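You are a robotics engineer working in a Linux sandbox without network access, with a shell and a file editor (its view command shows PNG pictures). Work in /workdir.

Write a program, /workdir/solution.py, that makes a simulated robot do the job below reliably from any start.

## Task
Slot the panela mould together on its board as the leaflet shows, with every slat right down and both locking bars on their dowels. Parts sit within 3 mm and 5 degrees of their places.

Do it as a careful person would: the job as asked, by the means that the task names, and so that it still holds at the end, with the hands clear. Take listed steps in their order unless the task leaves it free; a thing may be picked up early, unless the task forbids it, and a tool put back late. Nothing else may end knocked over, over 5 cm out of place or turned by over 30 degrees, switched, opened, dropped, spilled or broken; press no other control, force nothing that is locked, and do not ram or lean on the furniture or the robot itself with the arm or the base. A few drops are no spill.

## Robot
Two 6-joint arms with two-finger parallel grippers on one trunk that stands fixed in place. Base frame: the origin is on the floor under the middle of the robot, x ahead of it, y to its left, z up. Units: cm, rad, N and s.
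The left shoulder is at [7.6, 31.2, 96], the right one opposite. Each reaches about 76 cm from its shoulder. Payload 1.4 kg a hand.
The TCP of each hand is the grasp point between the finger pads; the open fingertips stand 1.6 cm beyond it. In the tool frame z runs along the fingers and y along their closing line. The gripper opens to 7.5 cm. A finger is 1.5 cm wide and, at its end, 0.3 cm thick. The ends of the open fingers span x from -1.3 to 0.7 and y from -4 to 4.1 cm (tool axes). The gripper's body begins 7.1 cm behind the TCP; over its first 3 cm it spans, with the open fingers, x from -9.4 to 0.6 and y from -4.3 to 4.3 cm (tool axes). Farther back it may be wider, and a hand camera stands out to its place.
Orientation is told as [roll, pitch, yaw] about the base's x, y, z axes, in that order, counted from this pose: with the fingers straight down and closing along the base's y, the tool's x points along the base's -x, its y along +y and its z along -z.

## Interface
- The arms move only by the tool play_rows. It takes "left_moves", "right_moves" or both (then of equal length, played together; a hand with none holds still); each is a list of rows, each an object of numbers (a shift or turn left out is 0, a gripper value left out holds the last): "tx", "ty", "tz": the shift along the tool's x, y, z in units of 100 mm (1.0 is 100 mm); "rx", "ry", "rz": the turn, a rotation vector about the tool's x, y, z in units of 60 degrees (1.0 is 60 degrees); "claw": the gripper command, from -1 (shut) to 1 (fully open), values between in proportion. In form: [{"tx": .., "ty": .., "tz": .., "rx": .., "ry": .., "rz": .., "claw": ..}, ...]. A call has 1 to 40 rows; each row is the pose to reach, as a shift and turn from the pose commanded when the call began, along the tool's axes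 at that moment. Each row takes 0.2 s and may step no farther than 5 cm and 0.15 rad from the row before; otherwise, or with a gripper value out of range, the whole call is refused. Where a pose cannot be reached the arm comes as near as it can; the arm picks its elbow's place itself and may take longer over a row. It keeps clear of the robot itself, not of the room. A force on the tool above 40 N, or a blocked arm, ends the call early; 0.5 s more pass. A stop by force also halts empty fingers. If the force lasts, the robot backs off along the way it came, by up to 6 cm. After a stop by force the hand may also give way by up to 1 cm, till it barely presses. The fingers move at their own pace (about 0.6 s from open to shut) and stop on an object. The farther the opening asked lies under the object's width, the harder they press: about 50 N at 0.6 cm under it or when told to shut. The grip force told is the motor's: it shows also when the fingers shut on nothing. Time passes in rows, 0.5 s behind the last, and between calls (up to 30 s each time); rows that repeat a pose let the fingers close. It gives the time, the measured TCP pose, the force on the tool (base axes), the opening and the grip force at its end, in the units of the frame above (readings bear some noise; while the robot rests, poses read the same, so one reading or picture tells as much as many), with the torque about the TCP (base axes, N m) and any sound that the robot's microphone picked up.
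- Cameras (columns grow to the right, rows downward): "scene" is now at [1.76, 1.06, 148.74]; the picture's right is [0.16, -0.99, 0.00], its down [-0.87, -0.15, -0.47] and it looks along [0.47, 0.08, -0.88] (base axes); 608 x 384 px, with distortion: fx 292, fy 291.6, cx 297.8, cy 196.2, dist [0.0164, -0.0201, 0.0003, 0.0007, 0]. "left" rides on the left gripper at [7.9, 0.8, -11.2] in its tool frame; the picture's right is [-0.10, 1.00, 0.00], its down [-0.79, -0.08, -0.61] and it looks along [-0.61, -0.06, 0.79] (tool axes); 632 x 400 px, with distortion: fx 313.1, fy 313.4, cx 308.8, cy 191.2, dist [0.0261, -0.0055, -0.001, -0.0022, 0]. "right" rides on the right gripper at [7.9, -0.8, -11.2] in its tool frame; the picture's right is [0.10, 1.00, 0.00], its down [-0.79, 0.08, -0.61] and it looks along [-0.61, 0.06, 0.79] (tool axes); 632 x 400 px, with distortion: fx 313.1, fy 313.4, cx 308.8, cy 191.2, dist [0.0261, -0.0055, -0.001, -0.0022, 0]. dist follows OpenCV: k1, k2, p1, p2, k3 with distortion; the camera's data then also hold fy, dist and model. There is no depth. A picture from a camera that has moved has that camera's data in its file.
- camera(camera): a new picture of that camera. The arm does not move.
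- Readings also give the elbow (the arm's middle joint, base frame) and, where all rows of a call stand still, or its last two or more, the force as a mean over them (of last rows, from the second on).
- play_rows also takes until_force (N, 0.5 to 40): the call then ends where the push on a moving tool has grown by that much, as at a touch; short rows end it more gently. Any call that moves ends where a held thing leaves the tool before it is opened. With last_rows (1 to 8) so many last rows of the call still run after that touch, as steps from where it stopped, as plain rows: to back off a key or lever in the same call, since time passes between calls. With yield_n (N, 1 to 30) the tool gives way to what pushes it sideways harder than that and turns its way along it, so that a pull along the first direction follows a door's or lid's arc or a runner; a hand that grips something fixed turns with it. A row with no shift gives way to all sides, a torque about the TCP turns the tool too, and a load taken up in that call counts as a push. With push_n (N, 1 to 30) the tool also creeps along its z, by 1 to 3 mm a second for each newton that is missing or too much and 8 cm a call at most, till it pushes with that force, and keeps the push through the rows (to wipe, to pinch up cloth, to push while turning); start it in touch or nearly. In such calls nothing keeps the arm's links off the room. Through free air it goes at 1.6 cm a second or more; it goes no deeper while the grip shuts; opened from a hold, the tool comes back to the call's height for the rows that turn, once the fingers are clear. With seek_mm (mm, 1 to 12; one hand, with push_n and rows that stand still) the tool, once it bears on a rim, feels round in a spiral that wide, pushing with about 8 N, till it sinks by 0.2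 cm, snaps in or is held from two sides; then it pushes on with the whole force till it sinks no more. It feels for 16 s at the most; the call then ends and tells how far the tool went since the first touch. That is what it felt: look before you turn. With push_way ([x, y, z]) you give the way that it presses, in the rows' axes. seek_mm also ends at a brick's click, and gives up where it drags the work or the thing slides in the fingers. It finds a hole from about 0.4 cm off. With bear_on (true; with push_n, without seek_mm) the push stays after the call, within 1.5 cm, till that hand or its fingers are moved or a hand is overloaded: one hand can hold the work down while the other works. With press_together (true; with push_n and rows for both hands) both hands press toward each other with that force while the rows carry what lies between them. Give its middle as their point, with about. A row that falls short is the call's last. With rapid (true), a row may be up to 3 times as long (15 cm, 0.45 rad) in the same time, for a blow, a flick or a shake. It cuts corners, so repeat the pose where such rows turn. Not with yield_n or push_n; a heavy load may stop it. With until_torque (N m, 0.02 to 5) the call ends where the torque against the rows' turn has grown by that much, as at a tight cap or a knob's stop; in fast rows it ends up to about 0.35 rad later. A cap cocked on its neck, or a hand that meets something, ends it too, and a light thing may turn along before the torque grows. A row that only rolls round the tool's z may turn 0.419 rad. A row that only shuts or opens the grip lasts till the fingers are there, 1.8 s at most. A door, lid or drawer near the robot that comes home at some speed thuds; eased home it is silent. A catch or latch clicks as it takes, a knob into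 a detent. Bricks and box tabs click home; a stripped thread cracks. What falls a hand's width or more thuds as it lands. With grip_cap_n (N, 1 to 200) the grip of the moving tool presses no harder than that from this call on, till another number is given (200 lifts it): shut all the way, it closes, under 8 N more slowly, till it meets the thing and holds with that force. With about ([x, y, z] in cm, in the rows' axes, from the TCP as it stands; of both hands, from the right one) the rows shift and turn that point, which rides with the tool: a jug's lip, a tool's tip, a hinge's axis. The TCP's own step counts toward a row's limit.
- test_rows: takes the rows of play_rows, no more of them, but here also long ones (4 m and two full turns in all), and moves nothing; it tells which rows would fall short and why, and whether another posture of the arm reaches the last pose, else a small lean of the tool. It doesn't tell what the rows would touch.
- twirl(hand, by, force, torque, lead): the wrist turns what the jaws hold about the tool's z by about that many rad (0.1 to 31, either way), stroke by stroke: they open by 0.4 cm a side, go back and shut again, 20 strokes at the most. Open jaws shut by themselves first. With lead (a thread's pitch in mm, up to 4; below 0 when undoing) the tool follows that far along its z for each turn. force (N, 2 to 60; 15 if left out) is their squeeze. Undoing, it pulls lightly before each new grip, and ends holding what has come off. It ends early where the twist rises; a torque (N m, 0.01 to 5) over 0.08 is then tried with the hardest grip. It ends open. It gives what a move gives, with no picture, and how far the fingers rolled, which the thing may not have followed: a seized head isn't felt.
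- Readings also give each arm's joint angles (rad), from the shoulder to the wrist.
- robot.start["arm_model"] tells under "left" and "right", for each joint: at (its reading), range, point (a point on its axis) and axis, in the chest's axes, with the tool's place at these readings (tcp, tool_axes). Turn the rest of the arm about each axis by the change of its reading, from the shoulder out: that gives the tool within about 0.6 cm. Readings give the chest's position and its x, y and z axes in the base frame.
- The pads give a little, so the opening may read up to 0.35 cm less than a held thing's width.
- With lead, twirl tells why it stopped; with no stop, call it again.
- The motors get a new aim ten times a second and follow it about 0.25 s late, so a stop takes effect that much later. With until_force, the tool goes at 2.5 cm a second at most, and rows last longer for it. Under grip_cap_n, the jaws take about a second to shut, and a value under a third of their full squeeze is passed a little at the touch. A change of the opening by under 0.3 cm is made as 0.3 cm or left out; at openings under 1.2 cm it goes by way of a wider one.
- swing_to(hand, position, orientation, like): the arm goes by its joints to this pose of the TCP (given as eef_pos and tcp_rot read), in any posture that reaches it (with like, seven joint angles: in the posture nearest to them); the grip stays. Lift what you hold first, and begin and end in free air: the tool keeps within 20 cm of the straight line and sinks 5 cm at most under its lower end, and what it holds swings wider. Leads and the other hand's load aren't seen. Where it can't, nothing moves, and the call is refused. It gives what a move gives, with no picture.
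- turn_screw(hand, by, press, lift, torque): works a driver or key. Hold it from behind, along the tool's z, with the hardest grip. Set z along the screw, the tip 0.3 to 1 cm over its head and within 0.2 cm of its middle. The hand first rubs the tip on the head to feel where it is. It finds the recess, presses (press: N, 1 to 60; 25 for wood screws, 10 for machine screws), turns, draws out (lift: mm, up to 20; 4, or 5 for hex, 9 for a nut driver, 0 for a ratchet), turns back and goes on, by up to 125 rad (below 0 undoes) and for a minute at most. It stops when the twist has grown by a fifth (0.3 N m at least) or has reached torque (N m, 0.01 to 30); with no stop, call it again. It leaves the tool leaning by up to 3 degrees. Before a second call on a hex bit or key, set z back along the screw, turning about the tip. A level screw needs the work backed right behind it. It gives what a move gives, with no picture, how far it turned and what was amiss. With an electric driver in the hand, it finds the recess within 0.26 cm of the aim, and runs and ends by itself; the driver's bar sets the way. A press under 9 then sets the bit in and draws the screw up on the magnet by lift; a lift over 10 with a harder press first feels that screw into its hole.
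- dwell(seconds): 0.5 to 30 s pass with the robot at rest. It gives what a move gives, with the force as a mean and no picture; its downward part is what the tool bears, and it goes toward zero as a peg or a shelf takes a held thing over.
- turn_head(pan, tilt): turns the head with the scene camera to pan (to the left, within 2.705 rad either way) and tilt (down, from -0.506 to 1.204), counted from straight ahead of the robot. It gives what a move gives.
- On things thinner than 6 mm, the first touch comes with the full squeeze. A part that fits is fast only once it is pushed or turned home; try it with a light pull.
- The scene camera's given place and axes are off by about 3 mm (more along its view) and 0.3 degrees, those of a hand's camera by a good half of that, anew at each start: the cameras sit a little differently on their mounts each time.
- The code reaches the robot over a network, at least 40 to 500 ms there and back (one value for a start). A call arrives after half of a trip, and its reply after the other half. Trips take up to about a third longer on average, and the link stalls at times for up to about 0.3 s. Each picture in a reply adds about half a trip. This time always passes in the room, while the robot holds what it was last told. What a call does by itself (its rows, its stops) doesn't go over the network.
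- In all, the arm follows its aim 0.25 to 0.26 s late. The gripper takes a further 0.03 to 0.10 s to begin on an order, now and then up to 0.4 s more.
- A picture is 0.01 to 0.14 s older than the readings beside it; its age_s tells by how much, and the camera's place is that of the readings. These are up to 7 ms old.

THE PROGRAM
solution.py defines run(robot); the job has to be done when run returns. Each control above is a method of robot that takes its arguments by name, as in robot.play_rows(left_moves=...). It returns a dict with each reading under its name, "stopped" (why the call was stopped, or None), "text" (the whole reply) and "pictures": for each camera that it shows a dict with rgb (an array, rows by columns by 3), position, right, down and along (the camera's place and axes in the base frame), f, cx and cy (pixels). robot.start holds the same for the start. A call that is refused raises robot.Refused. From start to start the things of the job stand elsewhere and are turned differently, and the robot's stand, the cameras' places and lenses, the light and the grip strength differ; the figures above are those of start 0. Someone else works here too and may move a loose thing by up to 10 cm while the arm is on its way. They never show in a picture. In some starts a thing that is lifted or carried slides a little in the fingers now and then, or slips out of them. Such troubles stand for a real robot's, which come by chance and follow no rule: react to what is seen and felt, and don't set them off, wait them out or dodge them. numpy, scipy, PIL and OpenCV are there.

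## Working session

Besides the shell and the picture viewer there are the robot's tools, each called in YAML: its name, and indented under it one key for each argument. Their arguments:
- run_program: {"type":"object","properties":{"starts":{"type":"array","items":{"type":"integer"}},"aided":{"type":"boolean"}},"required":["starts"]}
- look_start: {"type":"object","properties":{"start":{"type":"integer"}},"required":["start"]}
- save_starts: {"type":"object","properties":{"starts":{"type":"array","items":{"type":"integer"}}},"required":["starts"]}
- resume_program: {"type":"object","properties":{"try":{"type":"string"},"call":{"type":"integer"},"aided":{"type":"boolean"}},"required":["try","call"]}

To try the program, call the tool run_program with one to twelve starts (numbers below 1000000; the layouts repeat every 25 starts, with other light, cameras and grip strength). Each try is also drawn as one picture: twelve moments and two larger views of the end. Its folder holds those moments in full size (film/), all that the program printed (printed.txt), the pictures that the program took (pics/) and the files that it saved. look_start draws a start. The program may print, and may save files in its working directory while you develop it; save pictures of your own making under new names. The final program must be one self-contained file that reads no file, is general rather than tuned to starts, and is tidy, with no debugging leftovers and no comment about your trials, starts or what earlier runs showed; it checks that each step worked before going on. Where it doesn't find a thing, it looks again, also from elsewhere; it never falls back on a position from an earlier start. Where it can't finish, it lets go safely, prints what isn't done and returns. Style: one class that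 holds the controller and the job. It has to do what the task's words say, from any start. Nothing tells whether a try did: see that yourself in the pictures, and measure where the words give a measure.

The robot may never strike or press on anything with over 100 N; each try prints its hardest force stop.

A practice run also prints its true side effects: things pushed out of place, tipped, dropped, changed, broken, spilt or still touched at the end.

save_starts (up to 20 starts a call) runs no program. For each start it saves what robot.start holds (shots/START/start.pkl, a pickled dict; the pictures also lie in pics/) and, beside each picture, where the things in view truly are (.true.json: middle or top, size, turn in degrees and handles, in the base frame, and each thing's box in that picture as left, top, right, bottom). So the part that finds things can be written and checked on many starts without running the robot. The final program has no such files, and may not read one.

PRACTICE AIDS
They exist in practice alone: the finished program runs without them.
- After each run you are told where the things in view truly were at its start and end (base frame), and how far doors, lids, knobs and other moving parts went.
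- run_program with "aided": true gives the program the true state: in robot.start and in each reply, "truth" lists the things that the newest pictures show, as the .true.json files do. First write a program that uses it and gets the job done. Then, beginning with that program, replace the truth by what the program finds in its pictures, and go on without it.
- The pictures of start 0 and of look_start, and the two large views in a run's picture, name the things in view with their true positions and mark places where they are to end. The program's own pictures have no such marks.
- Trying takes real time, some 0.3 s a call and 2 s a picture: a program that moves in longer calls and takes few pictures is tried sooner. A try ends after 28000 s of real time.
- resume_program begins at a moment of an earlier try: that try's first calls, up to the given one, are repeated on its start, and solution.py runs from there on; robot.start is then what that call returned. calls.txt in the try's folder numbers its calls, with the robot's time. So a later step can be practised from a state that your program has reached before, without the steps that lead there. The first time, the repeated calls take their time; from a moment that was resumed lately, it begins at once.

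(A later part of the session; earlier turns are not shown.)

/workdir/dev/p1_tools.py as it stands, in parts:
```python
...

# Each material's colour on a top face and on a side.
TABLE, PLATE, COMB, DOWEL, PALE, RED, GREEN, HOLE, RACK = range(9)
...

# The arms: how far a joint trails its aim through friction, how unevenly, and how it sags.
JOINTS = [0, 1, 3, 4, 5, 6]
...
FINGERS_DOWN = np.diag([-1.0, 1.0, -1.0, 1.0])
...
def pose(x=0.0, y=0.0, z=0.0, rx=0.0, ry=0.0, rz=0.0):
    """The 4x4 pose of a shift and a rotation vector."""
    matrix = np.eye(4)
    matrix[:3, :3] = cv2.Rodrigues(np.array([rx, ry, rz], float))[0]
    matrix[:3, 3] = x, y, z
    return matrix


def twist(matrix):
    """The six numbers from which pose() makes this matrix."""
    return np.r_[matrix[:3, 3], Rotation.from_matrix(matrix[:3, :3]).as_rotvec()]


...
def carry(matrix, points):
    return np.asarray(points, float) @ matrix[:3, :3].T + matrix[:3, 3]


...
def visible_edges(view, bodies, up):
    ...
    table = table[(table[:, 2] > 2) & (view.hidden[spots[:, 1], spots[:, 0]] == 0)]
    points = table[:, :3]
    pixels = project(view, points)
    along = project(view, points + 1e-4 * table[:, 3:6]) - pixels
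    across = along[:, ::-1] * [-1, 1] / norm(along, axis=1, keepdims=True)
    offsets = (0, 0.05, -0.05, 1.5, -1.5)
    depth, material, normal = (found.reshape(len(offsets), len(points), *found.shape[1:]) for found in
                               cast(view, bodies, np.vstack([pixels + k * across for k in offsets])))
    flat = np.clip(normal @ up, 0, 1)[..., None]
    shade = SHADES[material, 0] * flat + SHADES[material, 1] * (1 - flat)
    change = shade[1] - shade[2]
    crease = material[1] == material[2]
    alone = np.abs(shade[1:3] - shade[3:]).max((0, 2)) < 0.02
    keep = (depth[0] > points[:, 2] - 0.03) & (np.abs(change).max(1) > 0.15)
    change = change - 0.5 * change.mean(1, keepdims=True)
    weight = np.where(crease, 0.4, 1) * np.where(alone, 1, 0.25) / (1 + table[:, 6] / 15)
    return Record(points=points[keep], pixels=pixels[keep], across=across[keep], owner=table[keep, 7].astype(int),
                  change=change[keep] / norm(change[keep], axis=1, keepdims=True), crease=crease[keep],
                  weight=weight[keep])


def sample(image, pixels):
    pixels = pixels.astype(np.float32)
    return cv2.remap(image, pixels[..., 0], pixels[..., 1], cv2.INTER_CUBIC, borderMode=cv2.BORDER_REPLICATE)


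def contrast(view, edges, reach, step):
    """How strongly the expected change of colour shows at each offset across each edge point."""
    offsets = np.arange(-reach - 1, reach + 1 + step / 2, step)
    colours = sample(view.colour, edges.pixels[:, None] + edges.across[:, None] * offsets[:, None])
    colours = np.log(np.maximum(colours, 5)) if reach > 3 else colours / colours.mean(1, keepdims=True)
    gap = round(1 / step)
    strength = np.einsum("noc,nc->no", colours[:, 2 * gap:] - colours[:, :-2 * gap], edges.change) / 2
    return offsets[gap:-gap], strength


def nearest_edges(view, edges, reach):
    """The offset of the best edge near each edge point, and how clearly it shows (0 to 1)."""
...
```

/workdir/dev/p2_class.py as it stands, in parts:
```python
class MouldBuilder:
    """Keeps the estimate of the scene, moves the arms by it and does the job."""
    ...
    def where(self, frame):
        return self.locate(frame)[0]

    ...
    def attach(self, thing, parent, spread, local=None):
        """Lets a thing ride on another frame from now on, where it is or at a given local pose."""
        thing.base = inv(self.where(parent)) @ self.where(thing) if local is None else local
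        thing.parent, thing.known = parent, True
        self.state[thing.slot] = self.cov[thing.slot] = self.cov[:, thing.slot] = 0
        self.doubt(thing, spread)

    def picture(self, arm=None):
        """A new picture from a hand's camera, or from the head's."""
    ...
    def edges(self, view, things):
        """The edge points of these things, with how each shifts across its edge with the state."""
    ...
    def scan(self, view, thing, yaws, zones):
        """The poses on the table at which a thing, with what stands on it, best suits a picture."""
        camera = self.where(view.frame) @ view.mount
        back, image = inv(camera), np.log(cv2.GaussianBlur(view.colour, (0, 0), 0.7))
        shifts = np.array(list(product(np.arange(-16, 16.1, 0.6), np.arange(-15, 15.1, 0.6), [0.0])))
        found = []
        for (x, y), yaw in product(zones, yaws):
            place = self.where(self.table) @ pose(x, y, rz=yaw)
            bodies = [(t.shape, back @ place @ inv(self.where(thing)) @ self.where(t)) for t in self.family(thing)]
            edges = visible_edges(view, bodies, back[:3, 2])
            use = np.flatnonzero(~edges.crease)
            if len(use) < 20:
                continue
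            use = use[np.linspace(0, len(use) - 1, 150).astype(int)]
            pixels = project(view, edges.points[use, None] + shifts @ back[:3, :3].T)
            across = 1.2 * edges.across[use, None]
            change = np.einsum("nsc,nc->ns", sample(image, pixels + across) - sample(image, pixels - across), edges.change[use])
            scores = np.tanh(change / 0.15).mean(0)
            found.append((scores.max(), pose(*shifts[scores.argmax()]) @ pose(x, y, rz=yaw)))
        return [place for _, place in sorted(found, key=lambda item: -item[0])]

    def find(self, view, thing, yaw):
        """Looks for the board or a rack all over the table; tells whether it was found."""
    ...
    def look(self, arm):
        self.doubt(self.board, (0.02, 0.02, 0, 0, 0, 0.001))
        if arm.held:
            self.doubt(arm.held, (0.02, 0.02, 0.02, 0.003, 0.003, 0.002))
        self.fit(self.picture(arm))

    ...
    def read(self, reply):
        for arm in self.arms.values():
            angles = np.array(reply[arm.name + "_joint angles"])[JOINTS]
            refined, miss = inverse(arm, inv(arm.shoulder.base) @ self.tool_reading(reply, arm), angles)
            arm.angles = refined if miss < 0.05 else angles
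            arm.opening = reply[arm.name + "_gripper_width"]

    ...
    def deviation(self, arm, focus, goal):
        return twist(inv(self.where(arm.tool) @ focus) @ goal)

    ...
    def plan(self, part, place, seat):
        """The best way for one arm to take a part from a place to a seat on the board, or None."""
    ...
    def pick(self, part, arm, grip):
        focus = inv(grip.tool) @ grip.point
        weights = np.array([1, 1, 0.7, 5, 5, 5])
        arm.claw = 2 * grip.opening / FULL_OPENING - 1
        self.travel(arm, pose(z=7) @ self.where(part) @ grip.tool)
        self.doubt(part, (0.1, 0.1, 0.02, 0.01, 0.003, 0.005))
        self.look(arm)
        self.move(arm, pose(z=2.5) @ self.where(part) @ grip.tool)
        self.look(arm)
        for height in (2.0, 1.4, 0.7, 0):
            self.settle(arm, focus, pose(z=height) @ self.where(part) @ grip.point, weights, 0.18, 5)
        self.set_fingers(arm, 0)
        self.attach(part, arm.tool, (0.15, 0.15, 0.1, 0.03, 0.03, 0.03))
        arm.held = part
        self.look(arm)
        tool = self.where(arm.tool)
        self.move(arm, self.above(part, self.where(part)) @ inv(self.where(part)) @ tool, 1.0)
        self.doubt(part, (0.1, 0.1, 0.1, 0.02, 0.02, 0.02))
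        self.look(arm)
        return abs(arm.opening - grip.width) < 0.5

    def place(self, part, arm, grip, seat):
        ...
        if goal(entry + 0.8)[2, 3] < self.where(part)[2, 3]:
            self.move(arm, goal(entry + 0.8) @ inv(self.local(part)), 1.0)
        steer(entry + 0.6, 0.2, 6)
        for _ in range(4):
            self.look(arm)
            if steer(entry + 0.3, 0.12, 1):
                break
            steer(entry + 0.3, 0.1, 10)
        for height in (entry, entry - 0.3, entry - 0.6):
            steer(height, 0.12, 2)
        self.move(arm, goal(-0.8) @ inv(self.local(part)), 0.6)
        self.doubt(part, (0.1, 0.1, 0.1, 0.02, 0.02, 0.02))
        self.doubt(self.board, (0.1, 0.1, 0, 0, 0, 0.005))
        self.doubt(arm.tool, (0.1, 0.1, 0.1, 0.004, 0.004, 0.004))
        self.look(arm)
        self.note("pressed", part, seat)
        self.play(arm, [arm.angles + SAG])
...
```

```bash
cd /workdir; cat dev/off_scene.py; cat dev/mont.py; cat dev/crop.py; cat dev/base.py; cat solution.py | head -120; ls shots/0 shots/0/pics; cat shots/0/pics/*scene*.true.json | head -60; ls runs/004_start0 runs/004_start0/film; cat runs/004_start0/calls.txt | head -20
```

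```text
import sys,pickle,json,time
exec(open('p1_tools.py').read()+open('p2_class.py').read())
np.set_printoptions(precision=2,suppress=True,linewidth=200)
class Fake:
    def __init__(s,st): s.start=pickle.load(open(f'../shots/{st}/start.pkl','rb'))
    def camera(s,camera): return s.start
for st in map(int,sys.argv[1:]):
    b=MouldBuilder(Fake(st)); v=b.picture(); tr={t['name']:t for t in json.load(open(f'../shots/{st}/pics/000_scene.true.json'))['things']}; t0=time.time(); print(st,end=' ')
    ms=[b.find(v,th,yaw) for th,yaw in((b.long_rack,0),(b.cross_rack,0),(b.board,-np.pi/2))]
    for m,(th,yaw,n) in zip(ms,((b.long_rack,90,'long slat rack'),(b.cross_rack,90,'cross slat rack'),(b.board,0,'mould board'))):
        w=twist(b.where(th)); print(round(m,2),np.r_[w[:2]-tr[n]['centre'][:2],np.degrees(w[5])-tr[n]['yaw']-yaw],end=' | ')
    print(round(w[2],2),round(time.time()-t0,1))
    if '-p' in sys.argv or st==0:
        for th,k in((b.longs[0],1),(b.longs[1],0),(b.longs[2],-1)):
            t0=time.time(); p=b.plan(th,b.where(th),pose(0,k*6.2,3.8)); print(p and (p.arm.name,p.cost,twist(p.grip.tool@FINGERS_DOWN)),time.time()-t0)
import sys,cv2,numpy as np
def mont(files,out,cols=2,scale=1.0,rot=True):
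    ims=[]
    for f in files:
        im=cv2.imread(f)
        if rot and 'scene' not in f: im=im[::-1,::-1].copy()
        im=cv2.resize(im,(int(632*scale),int(400*scale)),interpolation=cv2.INTER_CUBIC)
        cv2.putText(im,f.split('/')[-1],(5,15),0,0.5,(0,255,255),1); ims.append(im)
    while len(ims)%cols: ims.append(np.zeros_like(ims[0]))
    cv2.imwrite(out,np.vstack([np.hstack(ims[i:i+cols]) for i in range(0,len(ims),cols)]))
if __name__=='__main__':
    mont(sys.argv[4:],sys.argv[1],int(sys.argv[2]),float(sys.argv[3]))
import sys,cv2,numpy as np
def crop(f,x0,y0,x1,y1,s,gamma=1.0,rot=True):
    im=cv2.imread(f)
    if rot: im=im[::-1,::-1]
    im=cv2.resize(im[y0:y1,x0:x1],None,fx=s,fy=s,interpolation=cv2.INTER_CUBIC)
    return (255*(im/255.)**gamma).astype(np.uint8)
import pickle
class Dev:
    def __init__(s, robot):
        s.r=robot; s.last=robot.start; s.log=[]; s.mv=[]; s.quiet=False
        s.kin={h:Kin(robot.start['arm_model'][h]) for h in ('left','right')}
        s.cmd={h:s.pose(h) for h in ('left','right')}
    def pose(s,h): return T_(rpy2R(s.last[h+'_tcp_rot']),s.last[h+'_eef_pos'])
    def q(s,h): return np.array(s.last[h+'_joint angles'])[[0,1,3,4,5,6]]
    def rows(s,A,B,step=4.0,turn=0.12,claw=None):
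        D=np.linalg.inv(A)@B; w=logR(D[:3,:3]); p=D[:3,3]
        n=int(max(1,np.ceil(np.linalg.norm(p)/step),np.ceil(np.linalg.norm(w)/turn)))
        out=[]
        for i in range(1,n+1):
            r=dict(zip(('tx','ty','tz','rx','ry','rz'),map(float,np.r_[p/10,w/(np.pi/3)]*i/n)))
            if claw is not None: r['claw']=claw
            out.append(r)
        return out
    def go(s,h,T,claw=None,step=4.0,hold=0,**kw):
        q,e=s.kin[h].ik(T,s.q(h))
        if e>0.05 or q[2]<0.5: print('UNREACHABLE',T[:3,3],q); return
        rows=s.rows(s.cmd[h],T,step=step,claw=claw); rows+= [rows[-1]]*hold
        s.last=s.r.play_rows(**{h+'_moves':rows},**kw); s.cmd[h]=T
        P=s.pose(h); s.mv.append((h,T,{k:v for k,v in s.last.items() if k not in('pictures','text')}))
        if not s.quiet: print('go',h,np.round(T[:3,3],1),'err',np.round(P[:3,3]-T[:3,3],2),np.round(np.degrees(logR(P[:3,:3]@T[:3,:3].T)),1),'F',s.last[h+'_ft_force'],'q',np.round(s.q(h),2),'stop',s.last['stopped'],list(s.last.get('pictures',{})), 't',s.last['t'])
        return s.last
    def snap(s,c,tag=''):
        r=s.r.camera(camera=c); r.update({k:v for k,v in s.last.items() if k not in r}); s.log.append((tag,c,r)); return r
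    def save(s): pickle.dump((s.r.start,s.log,s.mv),open('log.pkl','wb'))
def P(x,y,z,r=0,p=0,w=0): return T_(rpy2R(np.radians([r,p,w])),[x,y,z])
import numpy as np
from scipy.spatial.transform import Rotation as Rot
R0 = np.diag([-1.0, 1.0, -1.0])
def rpy2R(r): return Rot.from_euler('xyz', r).as_matrix() @ R0
def R2rpy(R): return Rot.from_matrix(R @ R0).as_euler('xyz')
def rv(v): return Rot.from_rotvec(v).as_matrix()
def logR(R): return Rot.from_matrix(R).as_rotvec()
def T_(R, p):
    T = np.eye(4); T[:3,:3] = R; T[:3,3] = p; return T
class Kin:
    def __init__(s, model, chest=(0,0,96.0)):
        idx=[0,1,3,4,5,6]
        s.at=np.array(model['at'])[idx]; s.rng=np.array(model['range'])[idx]
        s.pt=np.array(model['point'])[idx]+chest; ax=np.array(model['axis'])[idx]
        s.ax=ax/np.linalg.norm(ax,axis=1)[:,None]
        U,_,V=np.linalg.svd(np.array(model['tool_axes']).T)
        s.T0=T_(U@V, np.array(model['tcp'])+chest)
    def fk(s,q,jac=False):
        T=np.eye(4); P=[];A=[]
        for i in range(6):
            P.append(T[:3,:3]@s.pt[i]+T[:3,3]); A.append(T[:3,:3]@s.ax[i])
            R=rv(s.ax[i]*(q[i]-s.at[i])); T=T@T_(R,s.pt[i]-R@s.pt[i])
        T=T@s.T0
        if not jac: return T
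        J=np.array([np.r_[np.cross(a,T[:3,3]-p),a] for a,p in zip(A,P)]).T
        return T,J
    def ik(s,T,q=None,n=60):
        q=np.array(s.at if q is None else q,float); W=np.array([1,1,1,20,20,20.])
        for _ in range(n):
            F,J=s.fk(q,True); e=np.r_[T[:3,3]-F[:3,3],logR(T[:3,:3]@F[:3,:3].T)]*W
            if np.linalg.norm(e)<1e-3: break
            J=J*W[:,None]; d=np.linalg.solve(J.T@J+0.5*np.eye(6),J.T@e)
            d*=min(1,0.4/np.abs(d).max()); q=np.clip(q+d,s.rng[:,0],s.rng[:,1])
        return q,np.linalg.norm(e)
import pickle
class Dev:
    def __init__(s, robot):
        s.r=robot; s.last=robot.start; s.log=[]; s.mv=[]; s.quiet=False
        s.kin={h:Kin(robot.start['arm_model'][h]) for h in ('left','right')}
        s.cmd={h:s.pose(h) for h in ('left','right')}
    def pose(s,h): return T_(rpy2R(s.last[h+'_tcp_rot']),s.last[h+'_eef_pos'])
    def q(s,h): return np.array(s.last[h+'_joint angles'])[[0,1,3,4,5,6]]
    def rows(s,A,B,step=4.0,turn=0.12,claw=None):
        D=np.linalg.inv(A)@B; w=logR(D[:3,:3]); p=D[:3,3]
        n=int(max(1,np.ceil(np.linalg.norm(p)/step),np.ceil(np.linalg.norm(w)/turn)))
        out=[]
        for i in range(1,n+1):
            r=dict(zip(('tx','ty','tz','rx','ry','rz'),map(float,np.r_[p/10,w/(np.pi/3)]*i/n)))
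            if claw is not None: r['claw']=claw
            out.append(r)
        return out
    def go(s,h,T,claw=None,step=4.0,hold=0,**kw):
        q,e=s.kin[h].ik(T,s.q(h))
        if e>0.05 or q[2]<0.5: print('UNREACHABLE',T[:3,3],q); return
        rows=s.rows(s.cmd[h],T,step=step,claw=claw); rows+= [rows[-1]]*hold
        s.last=s.r.play_rows(**{h+'_moves':rows},**kw); s.cmd[h]=T
        P=s.pose(h); s.mv.append((h,T,{k:v for k,v in s.last.items() if k not in('pictures','text')}))
        if not s.quiet: print('go',h,np.round(T[:3,3],1),'err',np.round(P[:3,3]-T[:3,3],2),np.round(np.degrees(logR(P[:3,:3]@T[:3,:3].T)),1),'F',s.last[h+'_ft_force'],'q',np.round(s.q(h),2),'stop',s.last['stopped'],list(s.last.get('pictures',{})), 't',s.last['t'])
        return s.last
    def snap(s,c,tag=''):
        r=s.r.camera(camera=c); r.update({k:v for k,v in s.last.items() if k not in r}); s.log.append((tag,c,r)); return r
    def save(s): pickle.dump((s.r.start,s.log,s.mv),open('log.pkl','wb'))
def P(x,y,z,r=0,p=0,w=0): return T_(rpy2R(np.radians([r,p,w])),[x,y,z])
def run(robot):
    d=Dev(robot); th={}
    for t in robot.start['truth']: th.setdefault(t['name'],[]).append(t)
    bx,by,_=th['mould board'][0]['centre']; lx,ly,_=th['long slat rack'][0]['centre']; cx,cy,_=th['cross slat rack'][0]['centre']
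    d.quiet=True
    for a in [(lx-10,ly,92,0,0,0),(lx-3,ly,85,0,-15,0),(lx,ly-4,86,0,-30,90),(lx-2,ly-4,86,0,-10,60),(lx-2,ly-4,87,0,-30,-70),(lx-2,ly-4,87,0,0,-90),
              (bx-2,by+13,87,0,-20,0),(bx-4,by+14,87,0,-10,-50),(bx+4,by+2,86,0,-40,0),(bx-8,by+2,88,0,-10,0),(bx-1,by-5,86,0,-40,0),(bx-5,by-11,87,0,-42,0),(bx-8,by,90,0,-15,-45)]:
        if d.go('left',P(*a)): d.snap('left')
    A=P(bx,by+5,88,0,-35,0); d.go('left',A)
    for ax in range(6):
        for k in list(range(0,5))+list(range(5,-6,-1))+list(range(-4,1)):
            v=np.zeros(6); v[ax]=k*(0.15 if ax<3 else 0.008); B=A.copy(); B[:3,3]+=v[:3]; B[:3,:3]=rv(v[3:])@A[:3,:3]
            d.go('left',B)
    d.go('left',P(40,8,92,0,0,0))
    for c in(0.2,-0.3,-0.73,-1): d.go('left',d.cmd['left'],claw=c,hold=4); d.snap('left','claw'); print(c,d.last['left_gripper_width'],d.last['left_finger_force'])
    d.go('left',P(30,40,98),claw=1)
    for a in [(cx-12,cy,92,0,0,0),(cx-2,cy,85,0,-25,0),(cx,cy+4,85,0,-38,0),(cx-3,cy-5,86,0,-10,60),(bx-3,by-11,87,0,-38,0),(bx-6,by-5,86,0,-40,0),(bx-10,by-10,90,0,-15,45)]:
        if d.go('right',P(*a)): d.snap('right')
    d.go('right',P(40,-5,92,0,0,0))
    for c in(0.2,-0.3,-0.73,-1): d.go('right',d.cmd['right'],claw=c,hold=4); d.snap('right','claw')
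    d.go('right',P(30,-40,98),claw=1)
    d.quiet=False
    def show():
        r=d.snap('scene'); print([(t['name'],t['centre'],t['yaw']) for t in r['truth'] if 'board' in t['name'] or 'rack' in t['name']])
    w=np.radians(th['mould board'][0]['yaw']+90); ex=np.array([np.cos(w),np.sin(w)]); ey=np.array([-ex[1],ex[0]]); c=np.array([bx,by])
    d.go('left',P(*(c+8*ey),88,0,-25,np.degrees(w)),claw=-1); d.go('left',P(*(c+8*ey+3*ex),78.3,0,-25,np.degrees(w)))
    for y in(10,11,12,13,14): d.go('left',P(*(c+y*ey+3*ex),78.3,0,-25,np.degrees(w)),step=0.5)
    show()
    d.go('left',P(*(c+8*ey),88,0,-25,np.degrees(w)))
    show()
    d.save()
shots/0:
pics
start.pkl

shots/0/pics:
000_left.json
000_left.png
000_left.true.json
000_right.json
000_right.png
000_right.true.json
000_scene.json
000_scene.png
000_scene.true.json
{"time_s": 0.0, "things": [{"name": "mould board", "centre": [53.2, 9.4, 78.4], "size": [30.6, 18.0, 7.9], "yaw": -89.0, "tilt": 0, "foot_top_z": [74.5, 82.4], "box": [243, 126, 352, 190]}, {"name": "long slat", "centre": [53.8, 40.9, 77.3], "size": [28.0, 1.0, 4.0], "yaw": 5.0, "tilt": 0, "foot_top_z": [75.3, 79.3], "box": [183, 101, 213, 181]}, {"name": "long slat", "centre": [54.1, 36.4, 77.3], "size": [28.0, 1.0, 4.0], "yaw": 5.0, "tilt": 0, "foot_top_z": [75.3, 79.3], "box": [199, 102, 225, 182]}, {"name": "long slat", "centre": [54.5, 31.9, 77.3], "size": [28.0, 1.0, 4.0], "yaw": 5.0, "tilt": 0, "foot_top_z": [75.3, 79.3], "box": [215, 103, 239, 183]}, {"name": "cross slat", "centre": [54.8, -12.1, 77.3], "size": [16.4, 1.0, 4.0], "yaw": 11.0, "tilt": 0, "foot_top_z": [75.3, 79.3], "box": [365, 132, 380, 186]}, {"name": "cross slat", "centre": [55.7, -16.5, 77.3], "size": [16.4, 1.0, 4.0], "yaw": 11.0, "tilt": 0, "foot_top_z": [75.3, 79.3], "box": [380,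 131, 397, 185]}, {"name": "cross slat", "centre": [56.6, -21.0, 77.3], "size": [16.4, 1.0, 4.0], "yaw": 11.0, "tilt": 0, "foot_top_z": [75.3, 79.3], "box": [394, 131, 413, 185]}, {"name": "cross slat", "centre": [57.5, -25.4, 77.3], "size": [16.4, 1.0, 4.0], "yaw": 11.0, "tilt": 0, "foot_top_z": [75.3, 79.3], "box": [408, 131, 429, 184]}, {"name": "cross slat", "centre": [58.4, -29.8, 77.3], "size": [16.4, 1.0, 4.0], "yaw": 11.0, "tilt": 0, "foot_top_z": [75.3, 79.3], "box": [422, 131, 446, 183]}, {"name": "locking bar", "centre": [53.0, 49.9, 76.8], "size": [15.6, 1.8, 1.4], "yaw": 5.0, "tilt": 0, "foot_top_z": [76.1, 77.5], "box": [160, 117, 181, 160]}, {"name": "locking bar", "centre": [53.4, 45.4, 76.8], "size": [15.6, 1.8, 1.4], "yaw": 5.0, "tilt": 0, "foot_top_z": [76.1, 77.5], "box": [175, 118, 195, 161]}, {"name": "long slat rack", "centre": [53.8, 40.9, 75.4], "size": [23.0, 29.0, 1.8], "yaw": -85.0, "tilt": 0, "foot_top_z": [74.5, 76.3], "box": [151, 107, 245, 186]}, {"name": "cross slat rack", "centre": [56.6, -21.0, 75.4], "size": [23.0, 20.0, 1.8], "yaw": -79.0, "tilt": 0, "foot_top_z": [74.5, 76.3], "box": [358, 135, 447, 193]}]}runs/004_start0:
calls.txt
film
film.png
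log.pkl
pics
printed.txt
solution.py

runs/004_start0/film:
00_0s.png
01_19s.png
02_31s.png
03_48s.png
04_65s.png
05_82s.png
06_93s.png
07_110s.png
08_130s.png
09_155s.png
10_174s.png
11_185s.png
1 1.8 s play_rows
2 1.9 s camera
3 3.1 s play_rows
4 3.2 s camera
5 6.7 s play_rows
6 6.8 s camera
7 8.7 s play_rows
8 8.8 s camera
9 13.4 s play_rows
10 13.5 s camera
11 15.5 s play_rows
12 15.6 s camera
13 19.1 s play_rows
14 19.1 s camera
15 21.4 s play_rows
16 21.5 s camera
17 24.0 s play_rows
18 24.1 s camera
19 25.9 s play_rows
20 26.0 s camera
```

View /workdir/start0/pics/000_scene.png

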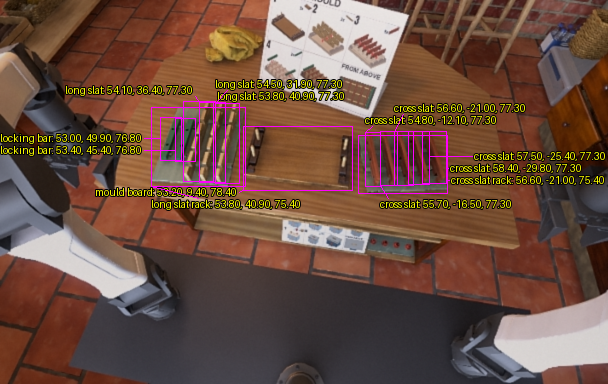

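```bash
cd /workdir/dev; cat > ov.py <<'EOF'
def overlay(b, view, scale=2, box=None, rot=None, things=None):
    """draw the expected edges on the undistorted picture"""
    im=np.clip(view.colour-12,0,255).astype(np.uint8)[:,:,::-1]
    im=(255*(im/255.)**0.75).astype(np.uint8)
    im=cv2.resize(im,None,fx=scale,fy=scale,interpolation=cv2.INTER_CUBIC)
    hid=cv2.resize(view.hidden,None,fx=scale,fy=scale,interpolation=cv2.INTER_NEAREST)>0
    im[hid]=(im[hid]*0.7).astype(np.uint8)
    things=things or [t for t in b.things if t.known]
    e=b.edges(view,things)
    if len(e.owner):
        off,clear=nearest_edges(view,e,2.5)
        for p,o,c,w in zip(e.pixels,off,clear,e.crease):
            q=((p+0.5)*scale-0.5)
            col=(0,255,0) if abs(o)<1.1 and c>0.3 else ((0,0,255) if c>0.3 else (255,255,0))
            cv2.circle(im,(int(q[0]*16),int(q[1]*16)),14,col,-1,cv2.LINE_AA,4)
    if box is not None: im=im[box[1]*scale:box[3]*scale,box[0]*scale:box[2]*scale]
    if rot is None: rot=view.arm is not None
    return im[::-1,::-1].copy() if rot else im
EOF
cat > off_scene2.py <<'EOF'
import sys,pickle,json,time
exec(open('p1_tools.py').read()+open('p2_class.py').read()+open('ov.py').read())
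np.set_printoptions(precision=2,suppress=True,linewidth=200)
class Fake:
    def __init__(s,st): s.start=pickle.load(open(f'../shots/{st}/start.pkl','rb'))
    def camera(s,camera): return s.start
ims=[]
for st in map(int,sys.argv[1:]):
    b=MouldBuilder(Fake(st)); v=b.picture(); tr={t['name']:t for t in json.load(open(f'../shots/{st}/pics/000_scene.true.json'))['things']}
    ms=[b.find(v,th,yaw) for th,yaw in((b.long_rack,0),(b.cross_rack,0),(b.board,-np.pi/2))]
    x0,y0,x1,y1=tr['mould board']['box']; cx,cy=(x0+x1)//2,(y0+y1)//2
    box=(cx-65,cy-42,cx+65,cy+42)
    raw=cv2.resize(np.clip(v.colour-12,0,255).astype(np.uint8)[box[1]:box[3],box[0]:box[2],::-1],None,fx=5,fy=5,interpolation=cv2.INTER_CUBIC)
    ims.append(np.hstack([raw,overlay(b,v,5,box)]))
cv2.imwrite('../pics/o.png',np.vstack(ims))
EOF
python3 off_scene2.py 0 2
```

```text
(no output)
```

View /workdir/pics/o.png

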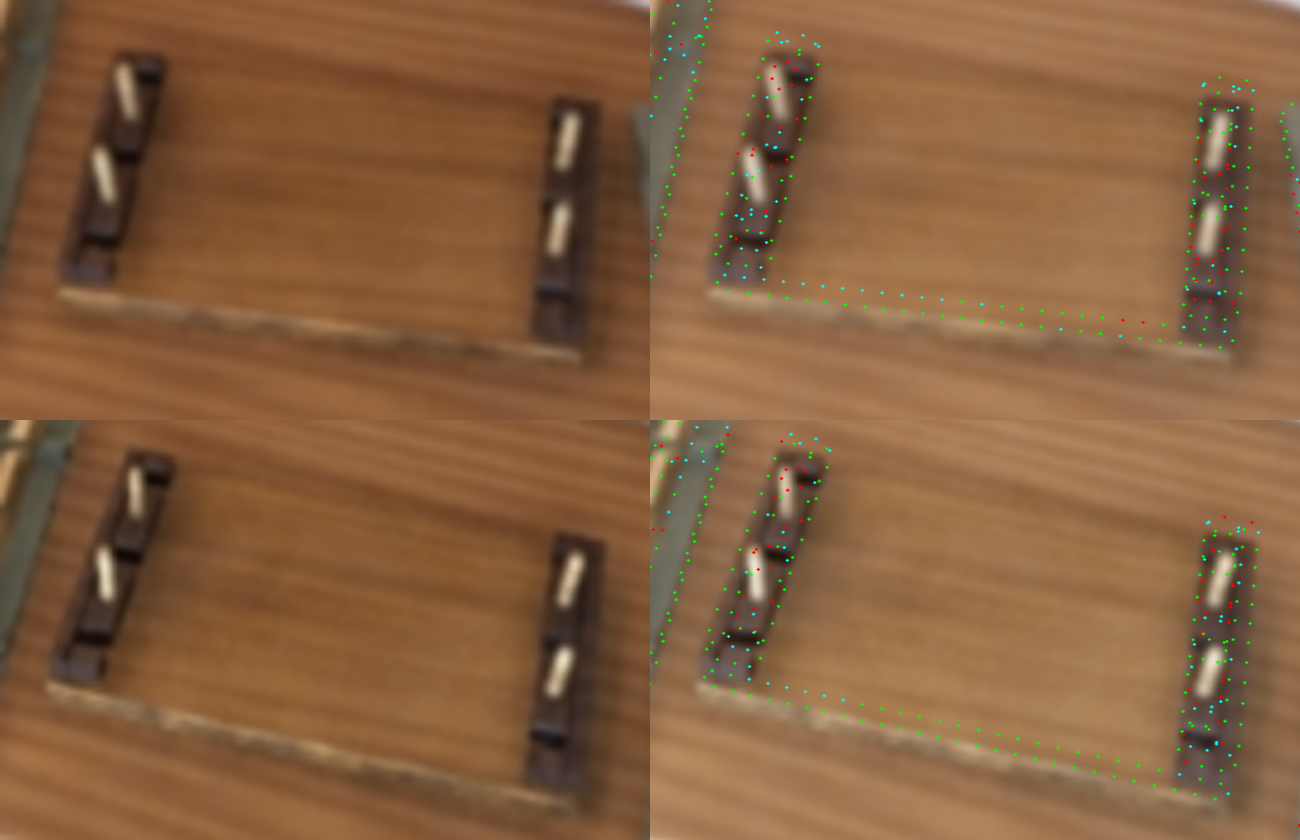

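```bash
cd /workdir/dev; python3 - <<'EOF'
s=open('p1_tools.py').read()
a=s.index("# Each material's colour"); b=s.index("# The arms: how far")
s=s[:a]+'''# Each material's colour on a top face, and how much darker or lighter a side may look.
TABLE, PLATE, COMB, DOWEL, PALE, RED, GREEN, HOLE, RACK = range(9)
COLOURS = np.log(12.0 + np.array([[146, 99, 64], [148, 101, 61], [77, 56, 49], [205, 175, 135], [205, 164, 116],
                                  [139, 71, 49], [74, 114, 86], [15, 37, 26], [88, 87, 74]]))
SIDE_SHADES = np.array([[0, 0], [-0.35, 0.3], [-0.45, 0.1], [-0.1, 0.1], [-0.45, 0.15],
                        [-0.35, 0.2], [-0.4, 0.15], [0, 0], [-0.3, 0.2]])

'''+s[b:]
old=s[s.index("    flat = np.clip(normal @ up"):s.index("def sample(")]
new='''    steep = 1 - np.clip(normal @ up, 0, 1)
    shade = COLOURS[material][:, :, None] + (steep[..., None] * SIDE_SHADES[material])[..., None]
    change = shade[1] - shade[2]
    crease = material[1] == material[2]
    alone = np.abs(shade[1:3] - shade[3:]).max((0, 2, 3)) < 0.02
    keep = (depth[0] > points[:, 2] - 0.03) & (np.abs(change).max((1, 2)) > 0.15)
    sure = (change[:, 0] * change[:, 1]).sum(1) > 0
    change = change - 0.5 * change.mean(2, keepdims=True)
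    weight = np.where(sure, 1, 0.4) * np.where(alone, 1, 0.25) / (1 + table[:, 6] / 15)
    return Record(points=points[keep], pixels=pixels[keep], across=across[keep], owner=table[keep, 7].astype(int),
                  change=change[keep] / (norm(change[keep], axis=2, keepdims=True) + 1e-9), sure=sure[keep],
                  weight=weight[keep])


'''
s=s.replace(old,new).replace("    crease = material[1] == material[2]\n","")
s=s.replace('''np.einsum("noc,nc->no", colours[:, 2 * gap:] - colours[:, :-2 * gap], edges.change) / 2''','''np.einsum("noc,nlc->lno", colours[:, 2 * gap:] - colours[:, :-2 * gap], edges.change).max(0) / 2''')
open('p1_tools.py','w').write(s)
s=open('p2_class.py').read()
s=s.replace("np.flatnonzero(~edges.crease)","np.flatnonzero(edges.sure)")
s=s.replace('''            change = np.einsum("nsc,nc->ns", sample(image, pixels + across) - sample(image, pixels - across), edges.change[use])
''','''            change = sample(image, pixels + across) - sample(image, pixels - across)
            change = np.einsum("nsc,nc->ns", change, edges.change[use].mean(1))
''')
open('p2_class.py','w').write(s)
s=open('ov.py').read().replace('e.crease','e.sure'); open('ov.py','w').write(s)
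EOF
python3 off_scene.py 1 2 3 4 5 6 7 8 9 12 13 14 15 16 17 19
```

```text
1 0.73 [-0.16  0.99  0.53] | 0.92 [-0.2   0.87  0.59] | 0.89 [-0.37  0.85  0.51] | 74.35 6.8
2 0.75 [-0.29 -0.34 -0.13] | 0.93 [-0.26 -0.39 -0.28] | 0.83 [-0.33 -0.39  0.6 ] | 74.49 6.5
3 0.71 [-0.09  0.08  0.17] | 0.92 [0.16 0.   0.1 ] | 0.91 [-0.19 -0.02  0.74] | 74.38 6.2
4 0.74 [-0.58  0.45  0.  ] | 0.96 [-0.86  0.42 -0.22] | 0.92 [-0.93  0.37  0.15] | 74.36 6.6
5 0.82 [ 0.56 -0.17 -0.64] | 0.94 [ 0.27 -0.19 -0.06] | 0.9 [ 0.24 -0.16  0.33] | 74.34 6.7
6 0.53 [-0.43  0.54 -0.57] | 0.94 [-0.56  0.45  0.22] | 0.68 [-0.69  0.42  0.47] | 74.54 6.6
7 0.79 [0.45 0.59 0.25] | 0.93 [0.38 0.55 0.45] | 0.88 [0.34 0.55 0.19] | 74.37 6.5
8 0.71 [-0.18  0.82  0.9 ] | 0.92 [ 0.09  0.53 -0.14] | 0.82 [-0.18  0.62  0.35] | 74.22 6.7
9 0.73 [-0.28  0.7   0.22] | 0.93 [-0.27  0.54  0.25] | 0.89 [-0.49  0.56  0.3 ] | 74.46 7.1
12 0.75 [-0.09  0.79  0.24] | 0.94 [0.18 0.76 0.27] | 0.88 [-0.13  0.77  0.  ] | 74.63 7.5
13 0.77 [-0.2   0.78  0.75] | 0.93 [0.01 0.75 0.19] | 0.86 [-0.25  0.8   0.21] | 74.82 6.6
14 0.8 [ 0.    0.73 -0.11] | 0.94 [-0.11  0.63 -0.51] | 0.83 [0.04 0.73 0.73] | 74.67 7.0
15 0.78 [ 0.23  1.1  -0.1 ] | 0.94 [ 0.13  1.04 -0.36] | 0.91 [0.04 1.07 0.04] | 74.75 7.0
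16 0.77 [0.25 0.7  0.25] | 0.93 [ 0.57  0.66 -0.04] | 0.91 [0.44 0.71 0.8 ] | 74.78 7.2
17 0.76 [-0.33  0.12 -0.28] | 0.94 [-0.07  0.02  0.69] | 0.89 [-0.33  0.05  0.15] | 74.47 6.9
19 0.76 [-0.26  0.33  0.15] | 0.92 [-0.26  0.25  0.13] | 0.9 [-0.55  0.28  0.03] | 74.8 6.6
```

```bash
cd /workdir/dev; cat > hooks.py <<'EOF'


# ================= development hooks =================
import pickle, time, traceback
np.set_printoptions(precision=2, suppress=True, linewidth=220)
class Spy:
    def __init__(s, robot):
        s.r=robot; s.start=robot.start; s.Refused=robot.Refused; s.n=0; s.truth=robot.start.get('truth'); s.last=robot.start; s.calls=[]; s.pic=None
    def __getattr__(s,k):
        f=getattr(s.r,k)
        def g(**kw):
            s.n+=1
            r=f(**kw)
            if k=='camera': s.pic=r['pictures'][kw['camera']]; s.truth=r.get('truth')
            else: s.last=r
            s.calls.append((s.n,k,kw,{a:b for a,b in r.items() if a not in('pictures',)}))
            if r.get('stopped'): print(f'   #{s.n} STOPPED',r['stopped'])
            return r
        return g
def deg(t): return np.r_[t[:3],np.degrees(t[3:])]
TRUE={'board':'mould board','long rack':'long slat rack','cross rack':'cross slat rack'}
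class Dev(MouldBuilder):
    def __init__(s,robot):
        s.snaps=[]; s.tag=''
        super().__init__(Spy(robot))
    def snapshot(s):
        return pickle.dumps({k:v for k,v in s.__dict__.items() if k not in('robot','snaps')})
    def true_of(s,th):
        c=[t for t in (s.robot.truth or []) if t['name']==TRUE.get(th.name,th.name)]
        w=s.where(th)[:3,3]
        return min(c,key=lambda t:norm(np.array(t['centre'])[:2]-w[:2])) if c else None
    def fit(s,view,*a,**k):
        import sys
        before=s.snapshot(); t0=time.process_time()
        r=super().fit(view,*a,**k)
        p=dict(s.robot.pic); p['rgb']=cv2.imencode('.png',p['rgb'])[1]
        f=sys._getframe(1); names=[]
        while f and len(names)<3: names.append(f'{f.f_code.co_name}:{f.f_lineno}'); f=f.f_back
        s.snaps.append(dict(n=s.robot.n,before=before,after=s.state.copy(),pic=p,hidden=np.packbits(view.hidden),arm=view.arm and view.arm.name,truth=s.robot.truth,where=names,t=s.robot.last['t']))
        if view.arm and VERBOSE:
            print(f'  [{len(s.snaps)-1}] #{s.robot.n} t={s.robot.last["t"]:.0f} {view.arm.name[0]} {names[1]}',' '.join(f'{t.name[0]}{t.name.split()[-1][0]}{t.match:.2f}/{t.shown:.0f}' for t in s.things if t.shown>3),f'cpu{time.process_time()-t0:.1f}')
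        return r
    def settle(s,arm,focus,goal,weights,tolerance,tries=12):
        n=s.robot.n; e0=s.deviation(arm,focus,goal); r=super().settle(arm,focus,goal,weights,tolerance,tries)
        if VERBOSE>1: print(f'     settle #{n}+{s.robot.n-n}',deg(e0),'->',deg(s.deviation(arm,focus,goal)),r)
        return r
    def bring(s,part,plan,*a,**k):
        print(f'== #{s.robot.n} t={s.robot.last["t"]:.0f} {part.name} by {plan.arm.name} seat',deg(twist(plan.seat))[[0,1,5]],'grip',deg(twist(plan.grip.tool@FINGERS_DOWN)),f'cost {plan.cost:.2f}')
        return super().bring(part,plan,*a,**k)
    def note(s,tag,part=None,*args):
        if tag in('pressed','released','over'):
            rel=deg(twist(inv(s.where(s.board)@args[0])@s.where(part))); tb,tp=s.true_of(s.board),s.true_of(part); tr=''
            if tb and tp:
                B=pose(*tb['centre'][:2],tb['foot_top_z'][0],rz=np.radians(tb['yaw'])); tr=carry(inv(B@args[0]),tp['centre']); tr=f"true {tr} yaw {tp['yaw']-tb['yaw']} tilt {tp['tilt']} board {tb['centre'][:2]} {tb['yaw']}"
            print(f'   {tag} #{s.robot.n}',rel,tr)
        else: print(f'   {tag} #{s.robot.n}',getattr(part,'name',part),*args)
def run(robot):
    d=Dev(robot)
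    try: d.run()
    except Exception: traceback.print_exc()
    pickle.dump(dict(snaps=d.snaps,calls=d.robot.calls,start={k:v for k,v in robot.start.items()},end=d.snapshot()),open('log.pkl','wb'))
EOF
cat > mk.sh <<'EOF'
#!/bin/sh
# usage: mk.sh VERBOSE [extra.py]
cd /workdir/dev
( cat p1_tools.py; echo; echo; cat p2_class.py; echo; echo "VERBOSE=$1"; cat hooks.py; [ -n "$2" ] && cat $2 ) > ../solution.py
python3 -m py_compile ../solution.py && rm -rf ../__pycache__
EOF
chmod +x mk.sh
python3 - <<'EOF'
s=open('p2_class.py').read()
s=s.replace("        for height in (entry, entry - 0.3, entry - 0.6):","        self.note('over', part, seat)\n        for height in (entry, entry - 0.3, entry - 0.6):")
s=s.replace("        self.attach(part, arm.tool, (0.15","        self.note('grip', part, arm.opening)\n        self.attach(part, arm.tool, (0.15")
open('p2_class.py','w').write(s)
EOF
./mk.sh 2
```

```text
(no output)
```

run_program:
  starts: [0]
  aided: true

```text
start 0: the program ran to its end; ended at 665 s after 559 calls; force stops 0; side effects: none; picture: runs/005_start0/film.png
truly, at the start (base frame, cm): mould board middle [53.2, 9.4, 78.4], turned -89.0 degrees; long slat middle [53.8, 40.9, 77.3], turned 5.0 degrees; long slat middle [54.1, 36.4, 77.3], turned 5.0 degrees; long slat middle [54.5, 31.9, 77.3], turned 5.0 degrees; cross slat middle [54.8, -12.1, 77.3], turned 11.0 degrees; cross slat middle [55.7, -16.5, 77.3], turned 11.0 degrees; cross slat middle [56.6, -21.0, 77.3], turned 11.0 degrees; cross slat middle [57.5, -25.4, 77.3], turned 11.0 degrees; cross slat middle [58.4, -29.8, 77.3], turned 11.0 degrees; locking bar middle [53.0, 49.9, 76.8], turned 5.0 degrees; locking bar middle [53.4, 45.4, 76.8], turned 5.0 degrees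; long slat rack middle [53.8, 40.9, 75.4], turned -85.0 degrees; cross slat rack middle [56.6, -21.0, 75.4], turned -79.0 degrees
truly, at the end (base frame, cm): mould board middle [53.2, 9.2, 78.4], turned -89.0 degrees; long slat middle [59.4, 9.4, 78.3], turned -89.0 degrees; long slat middle [53.2, 9.2, 78.3], turned -89.0 degrees; long slat middle [47.0, 9.0, 78.3], turned -89.0 degrees; cross slat middle [53.0, 20.0, 78.3], turned 1.0 degrees; cross slat middle [53.1, 14.6, 78.3], turned 1.0 degrees; cross slat middle [53.2, 9.2, 78.3], turned 1.0 degrees; cross slat middle [53.3, 3.7, 78.3], turned 2.0 degrees; cross slat middle [53.4, -1.6, 78.3], turned 1.0 degrees; locking bar middle [53.0, 22.3, 81.0], turned 1.0 degrees; locking bar middle [53.5, -3.9, 81.0], turned 2.0 degrees; long slat rack middle [53.8, 40.9, 75.4], turned -85.0 degrees
5 l pick:710 lr0.70/61 lb0.95/28 cpu0.1
  [117] #534 t=638 l place:727 bb1.00/7 lr0.75/57 ls0.97/54 ls0.94/49 ls1.00/7 cs0.30/10 cs0.78/29 cs0.90/28 cs0.12/20 cs0.60/4 lb0.97/29 cpu0.5
     settle #535+0 [ 0.11  0.04 -0.23 -0.16 -0.18 -0.  ] -> [ 0.11  0.04 -0.23 -0.16 -0.18 -0.  ] True
  [118] #536 t=640 l place:736 bb0.73/15 lr0.73/56 ls0.92/50 ls0.94/45 ls1.00/17 cs0.28/9 cs0.86/30 cs0.92/27 cs0.09/19 cs0.99/4 lb1.00/29 cpu0.4
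     settle #536+1 [ 0.13 -0.   -0.57 -0.26 -0.24  0.03] -> [ 0.05  0.04  0.22 -0.32 -0.46  0.01] False
     settle #537+2 [ 0.05  0.04  0.22 -0.32 -0.46  0.01] -> [ 0.03 -0.03  0.15 -0.36 -0.25  0.22] True
  [119] #540 t=643 l place:736 bb0.59/17 lr0.74/56 ls0.96/48 ls0.94/44 ls1.00/17 cs0.27/9 cs0.88/31 cs0.94/27 cs0.18/19 lb0.94/29 cpu0.4
     settle #540+1 [ 0.1   0.02  0.24 -0.31 -0.36  0.27] -> [ 0.09  0.04  0.12 -0.2  -0.36  0.31] False
     settle #541+3 [ 0.09  0.04  0.12 -0.2  -0.36  0.31] -> [-0.07  0.01 -0.11 -0.31  0.24 -0.13] True
  [120] #545 t=647 l place:736 bb0.89/12 lr0.73/56 ls0.96/50 ls0.95/44 ls1.00/14 cs0.32/9 cs0.87/30 cs0.93/27 cs0.20/19 lb1.00/29 cpu0.4
     settle #545+1 [-0.09  0.   -0.21 -0.27  0.25 -0.15] -> [ 0.02 -0.    0.07 -0.38 -0.15 -0.19] False
     settle #546+0 [ 0.02 -0.    0.07 -0.38 -0.15 -0.19] -> [ 0.02 -0.    0.07 -0.38 -0.15 -0.19] True
  [121] #547 t=648 l place:736 bb1.00/10 lr0.77/57 ls0.96/49 ls0.93/44 ls1.00/17 cs0.19/9 cs0.88/30 cs0.94/26 cs0.31/19 lb1.00/29 cpu0.4
     settle #547+0 [ 0.02 -0.01  0.05 -0.38 -0.14 -0.16] -> [ 0.02 -0.01  0.05 -0.38 -0.14 -0.16] True
   over #547 [-0.01  0.01  2.35  0.38  0.14  0.16] true [0.03 0.   2.3 ] yaw 90.0 tilt 0 board [53.2, 9.2] -89.0
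     settle #547+1 [ 0.02 -0.02 -0.25 -0.38 -0.14 -0.16] -> [ 0.09  0.01 -0.05 -0.49 -0.41 -0.37] True
     settle #548+2 [ 0.1   0.01 -0.35 -0.49 -0.41 -0.37] -> [ 0.04 -0.01  0.06 -0.49 -0.52 -0.49] False
     settle #550+1 [ 0.04 -0.01 -0.24 -0.49 -0.52 -0.49] -> [ 0.02 -0.02  0.08 -0.49 -0.7  -0.43] True
  [122] #553 t=654 l place:747 bb1.00/15 lr0.78/54 ls0.91/45 ls0.43/45 ls1.00/26 cs0.31/12 cs0.90/31 cs0.97/25 cs0.24/14 lb0.75/20 cpu0.6
   pressed #553 [ 0.02  0.03  0.51  0.3   0.25 -0.04] true [0.03 0.   0.4 ] yaw 90.0 tilt 0 board [53.2, 9.2] -89.0
  [123] #557 t=660 l place:754 bb1.00/16 lr0.70/56 ls0.89/56 ls0.93/57 cs0.39/31 cs0.86/26 cs0.86/28 cs0.22/27 cs0.97/7 lb0.40/39 cpu0.5
   released #557 [ 0.06  0.03  0.66 -0.14  0.25 -0.03] true [0.03 0.   0.  ] yaw 90.0 tilt 0 board [53.2, 9.2] -89.0
```

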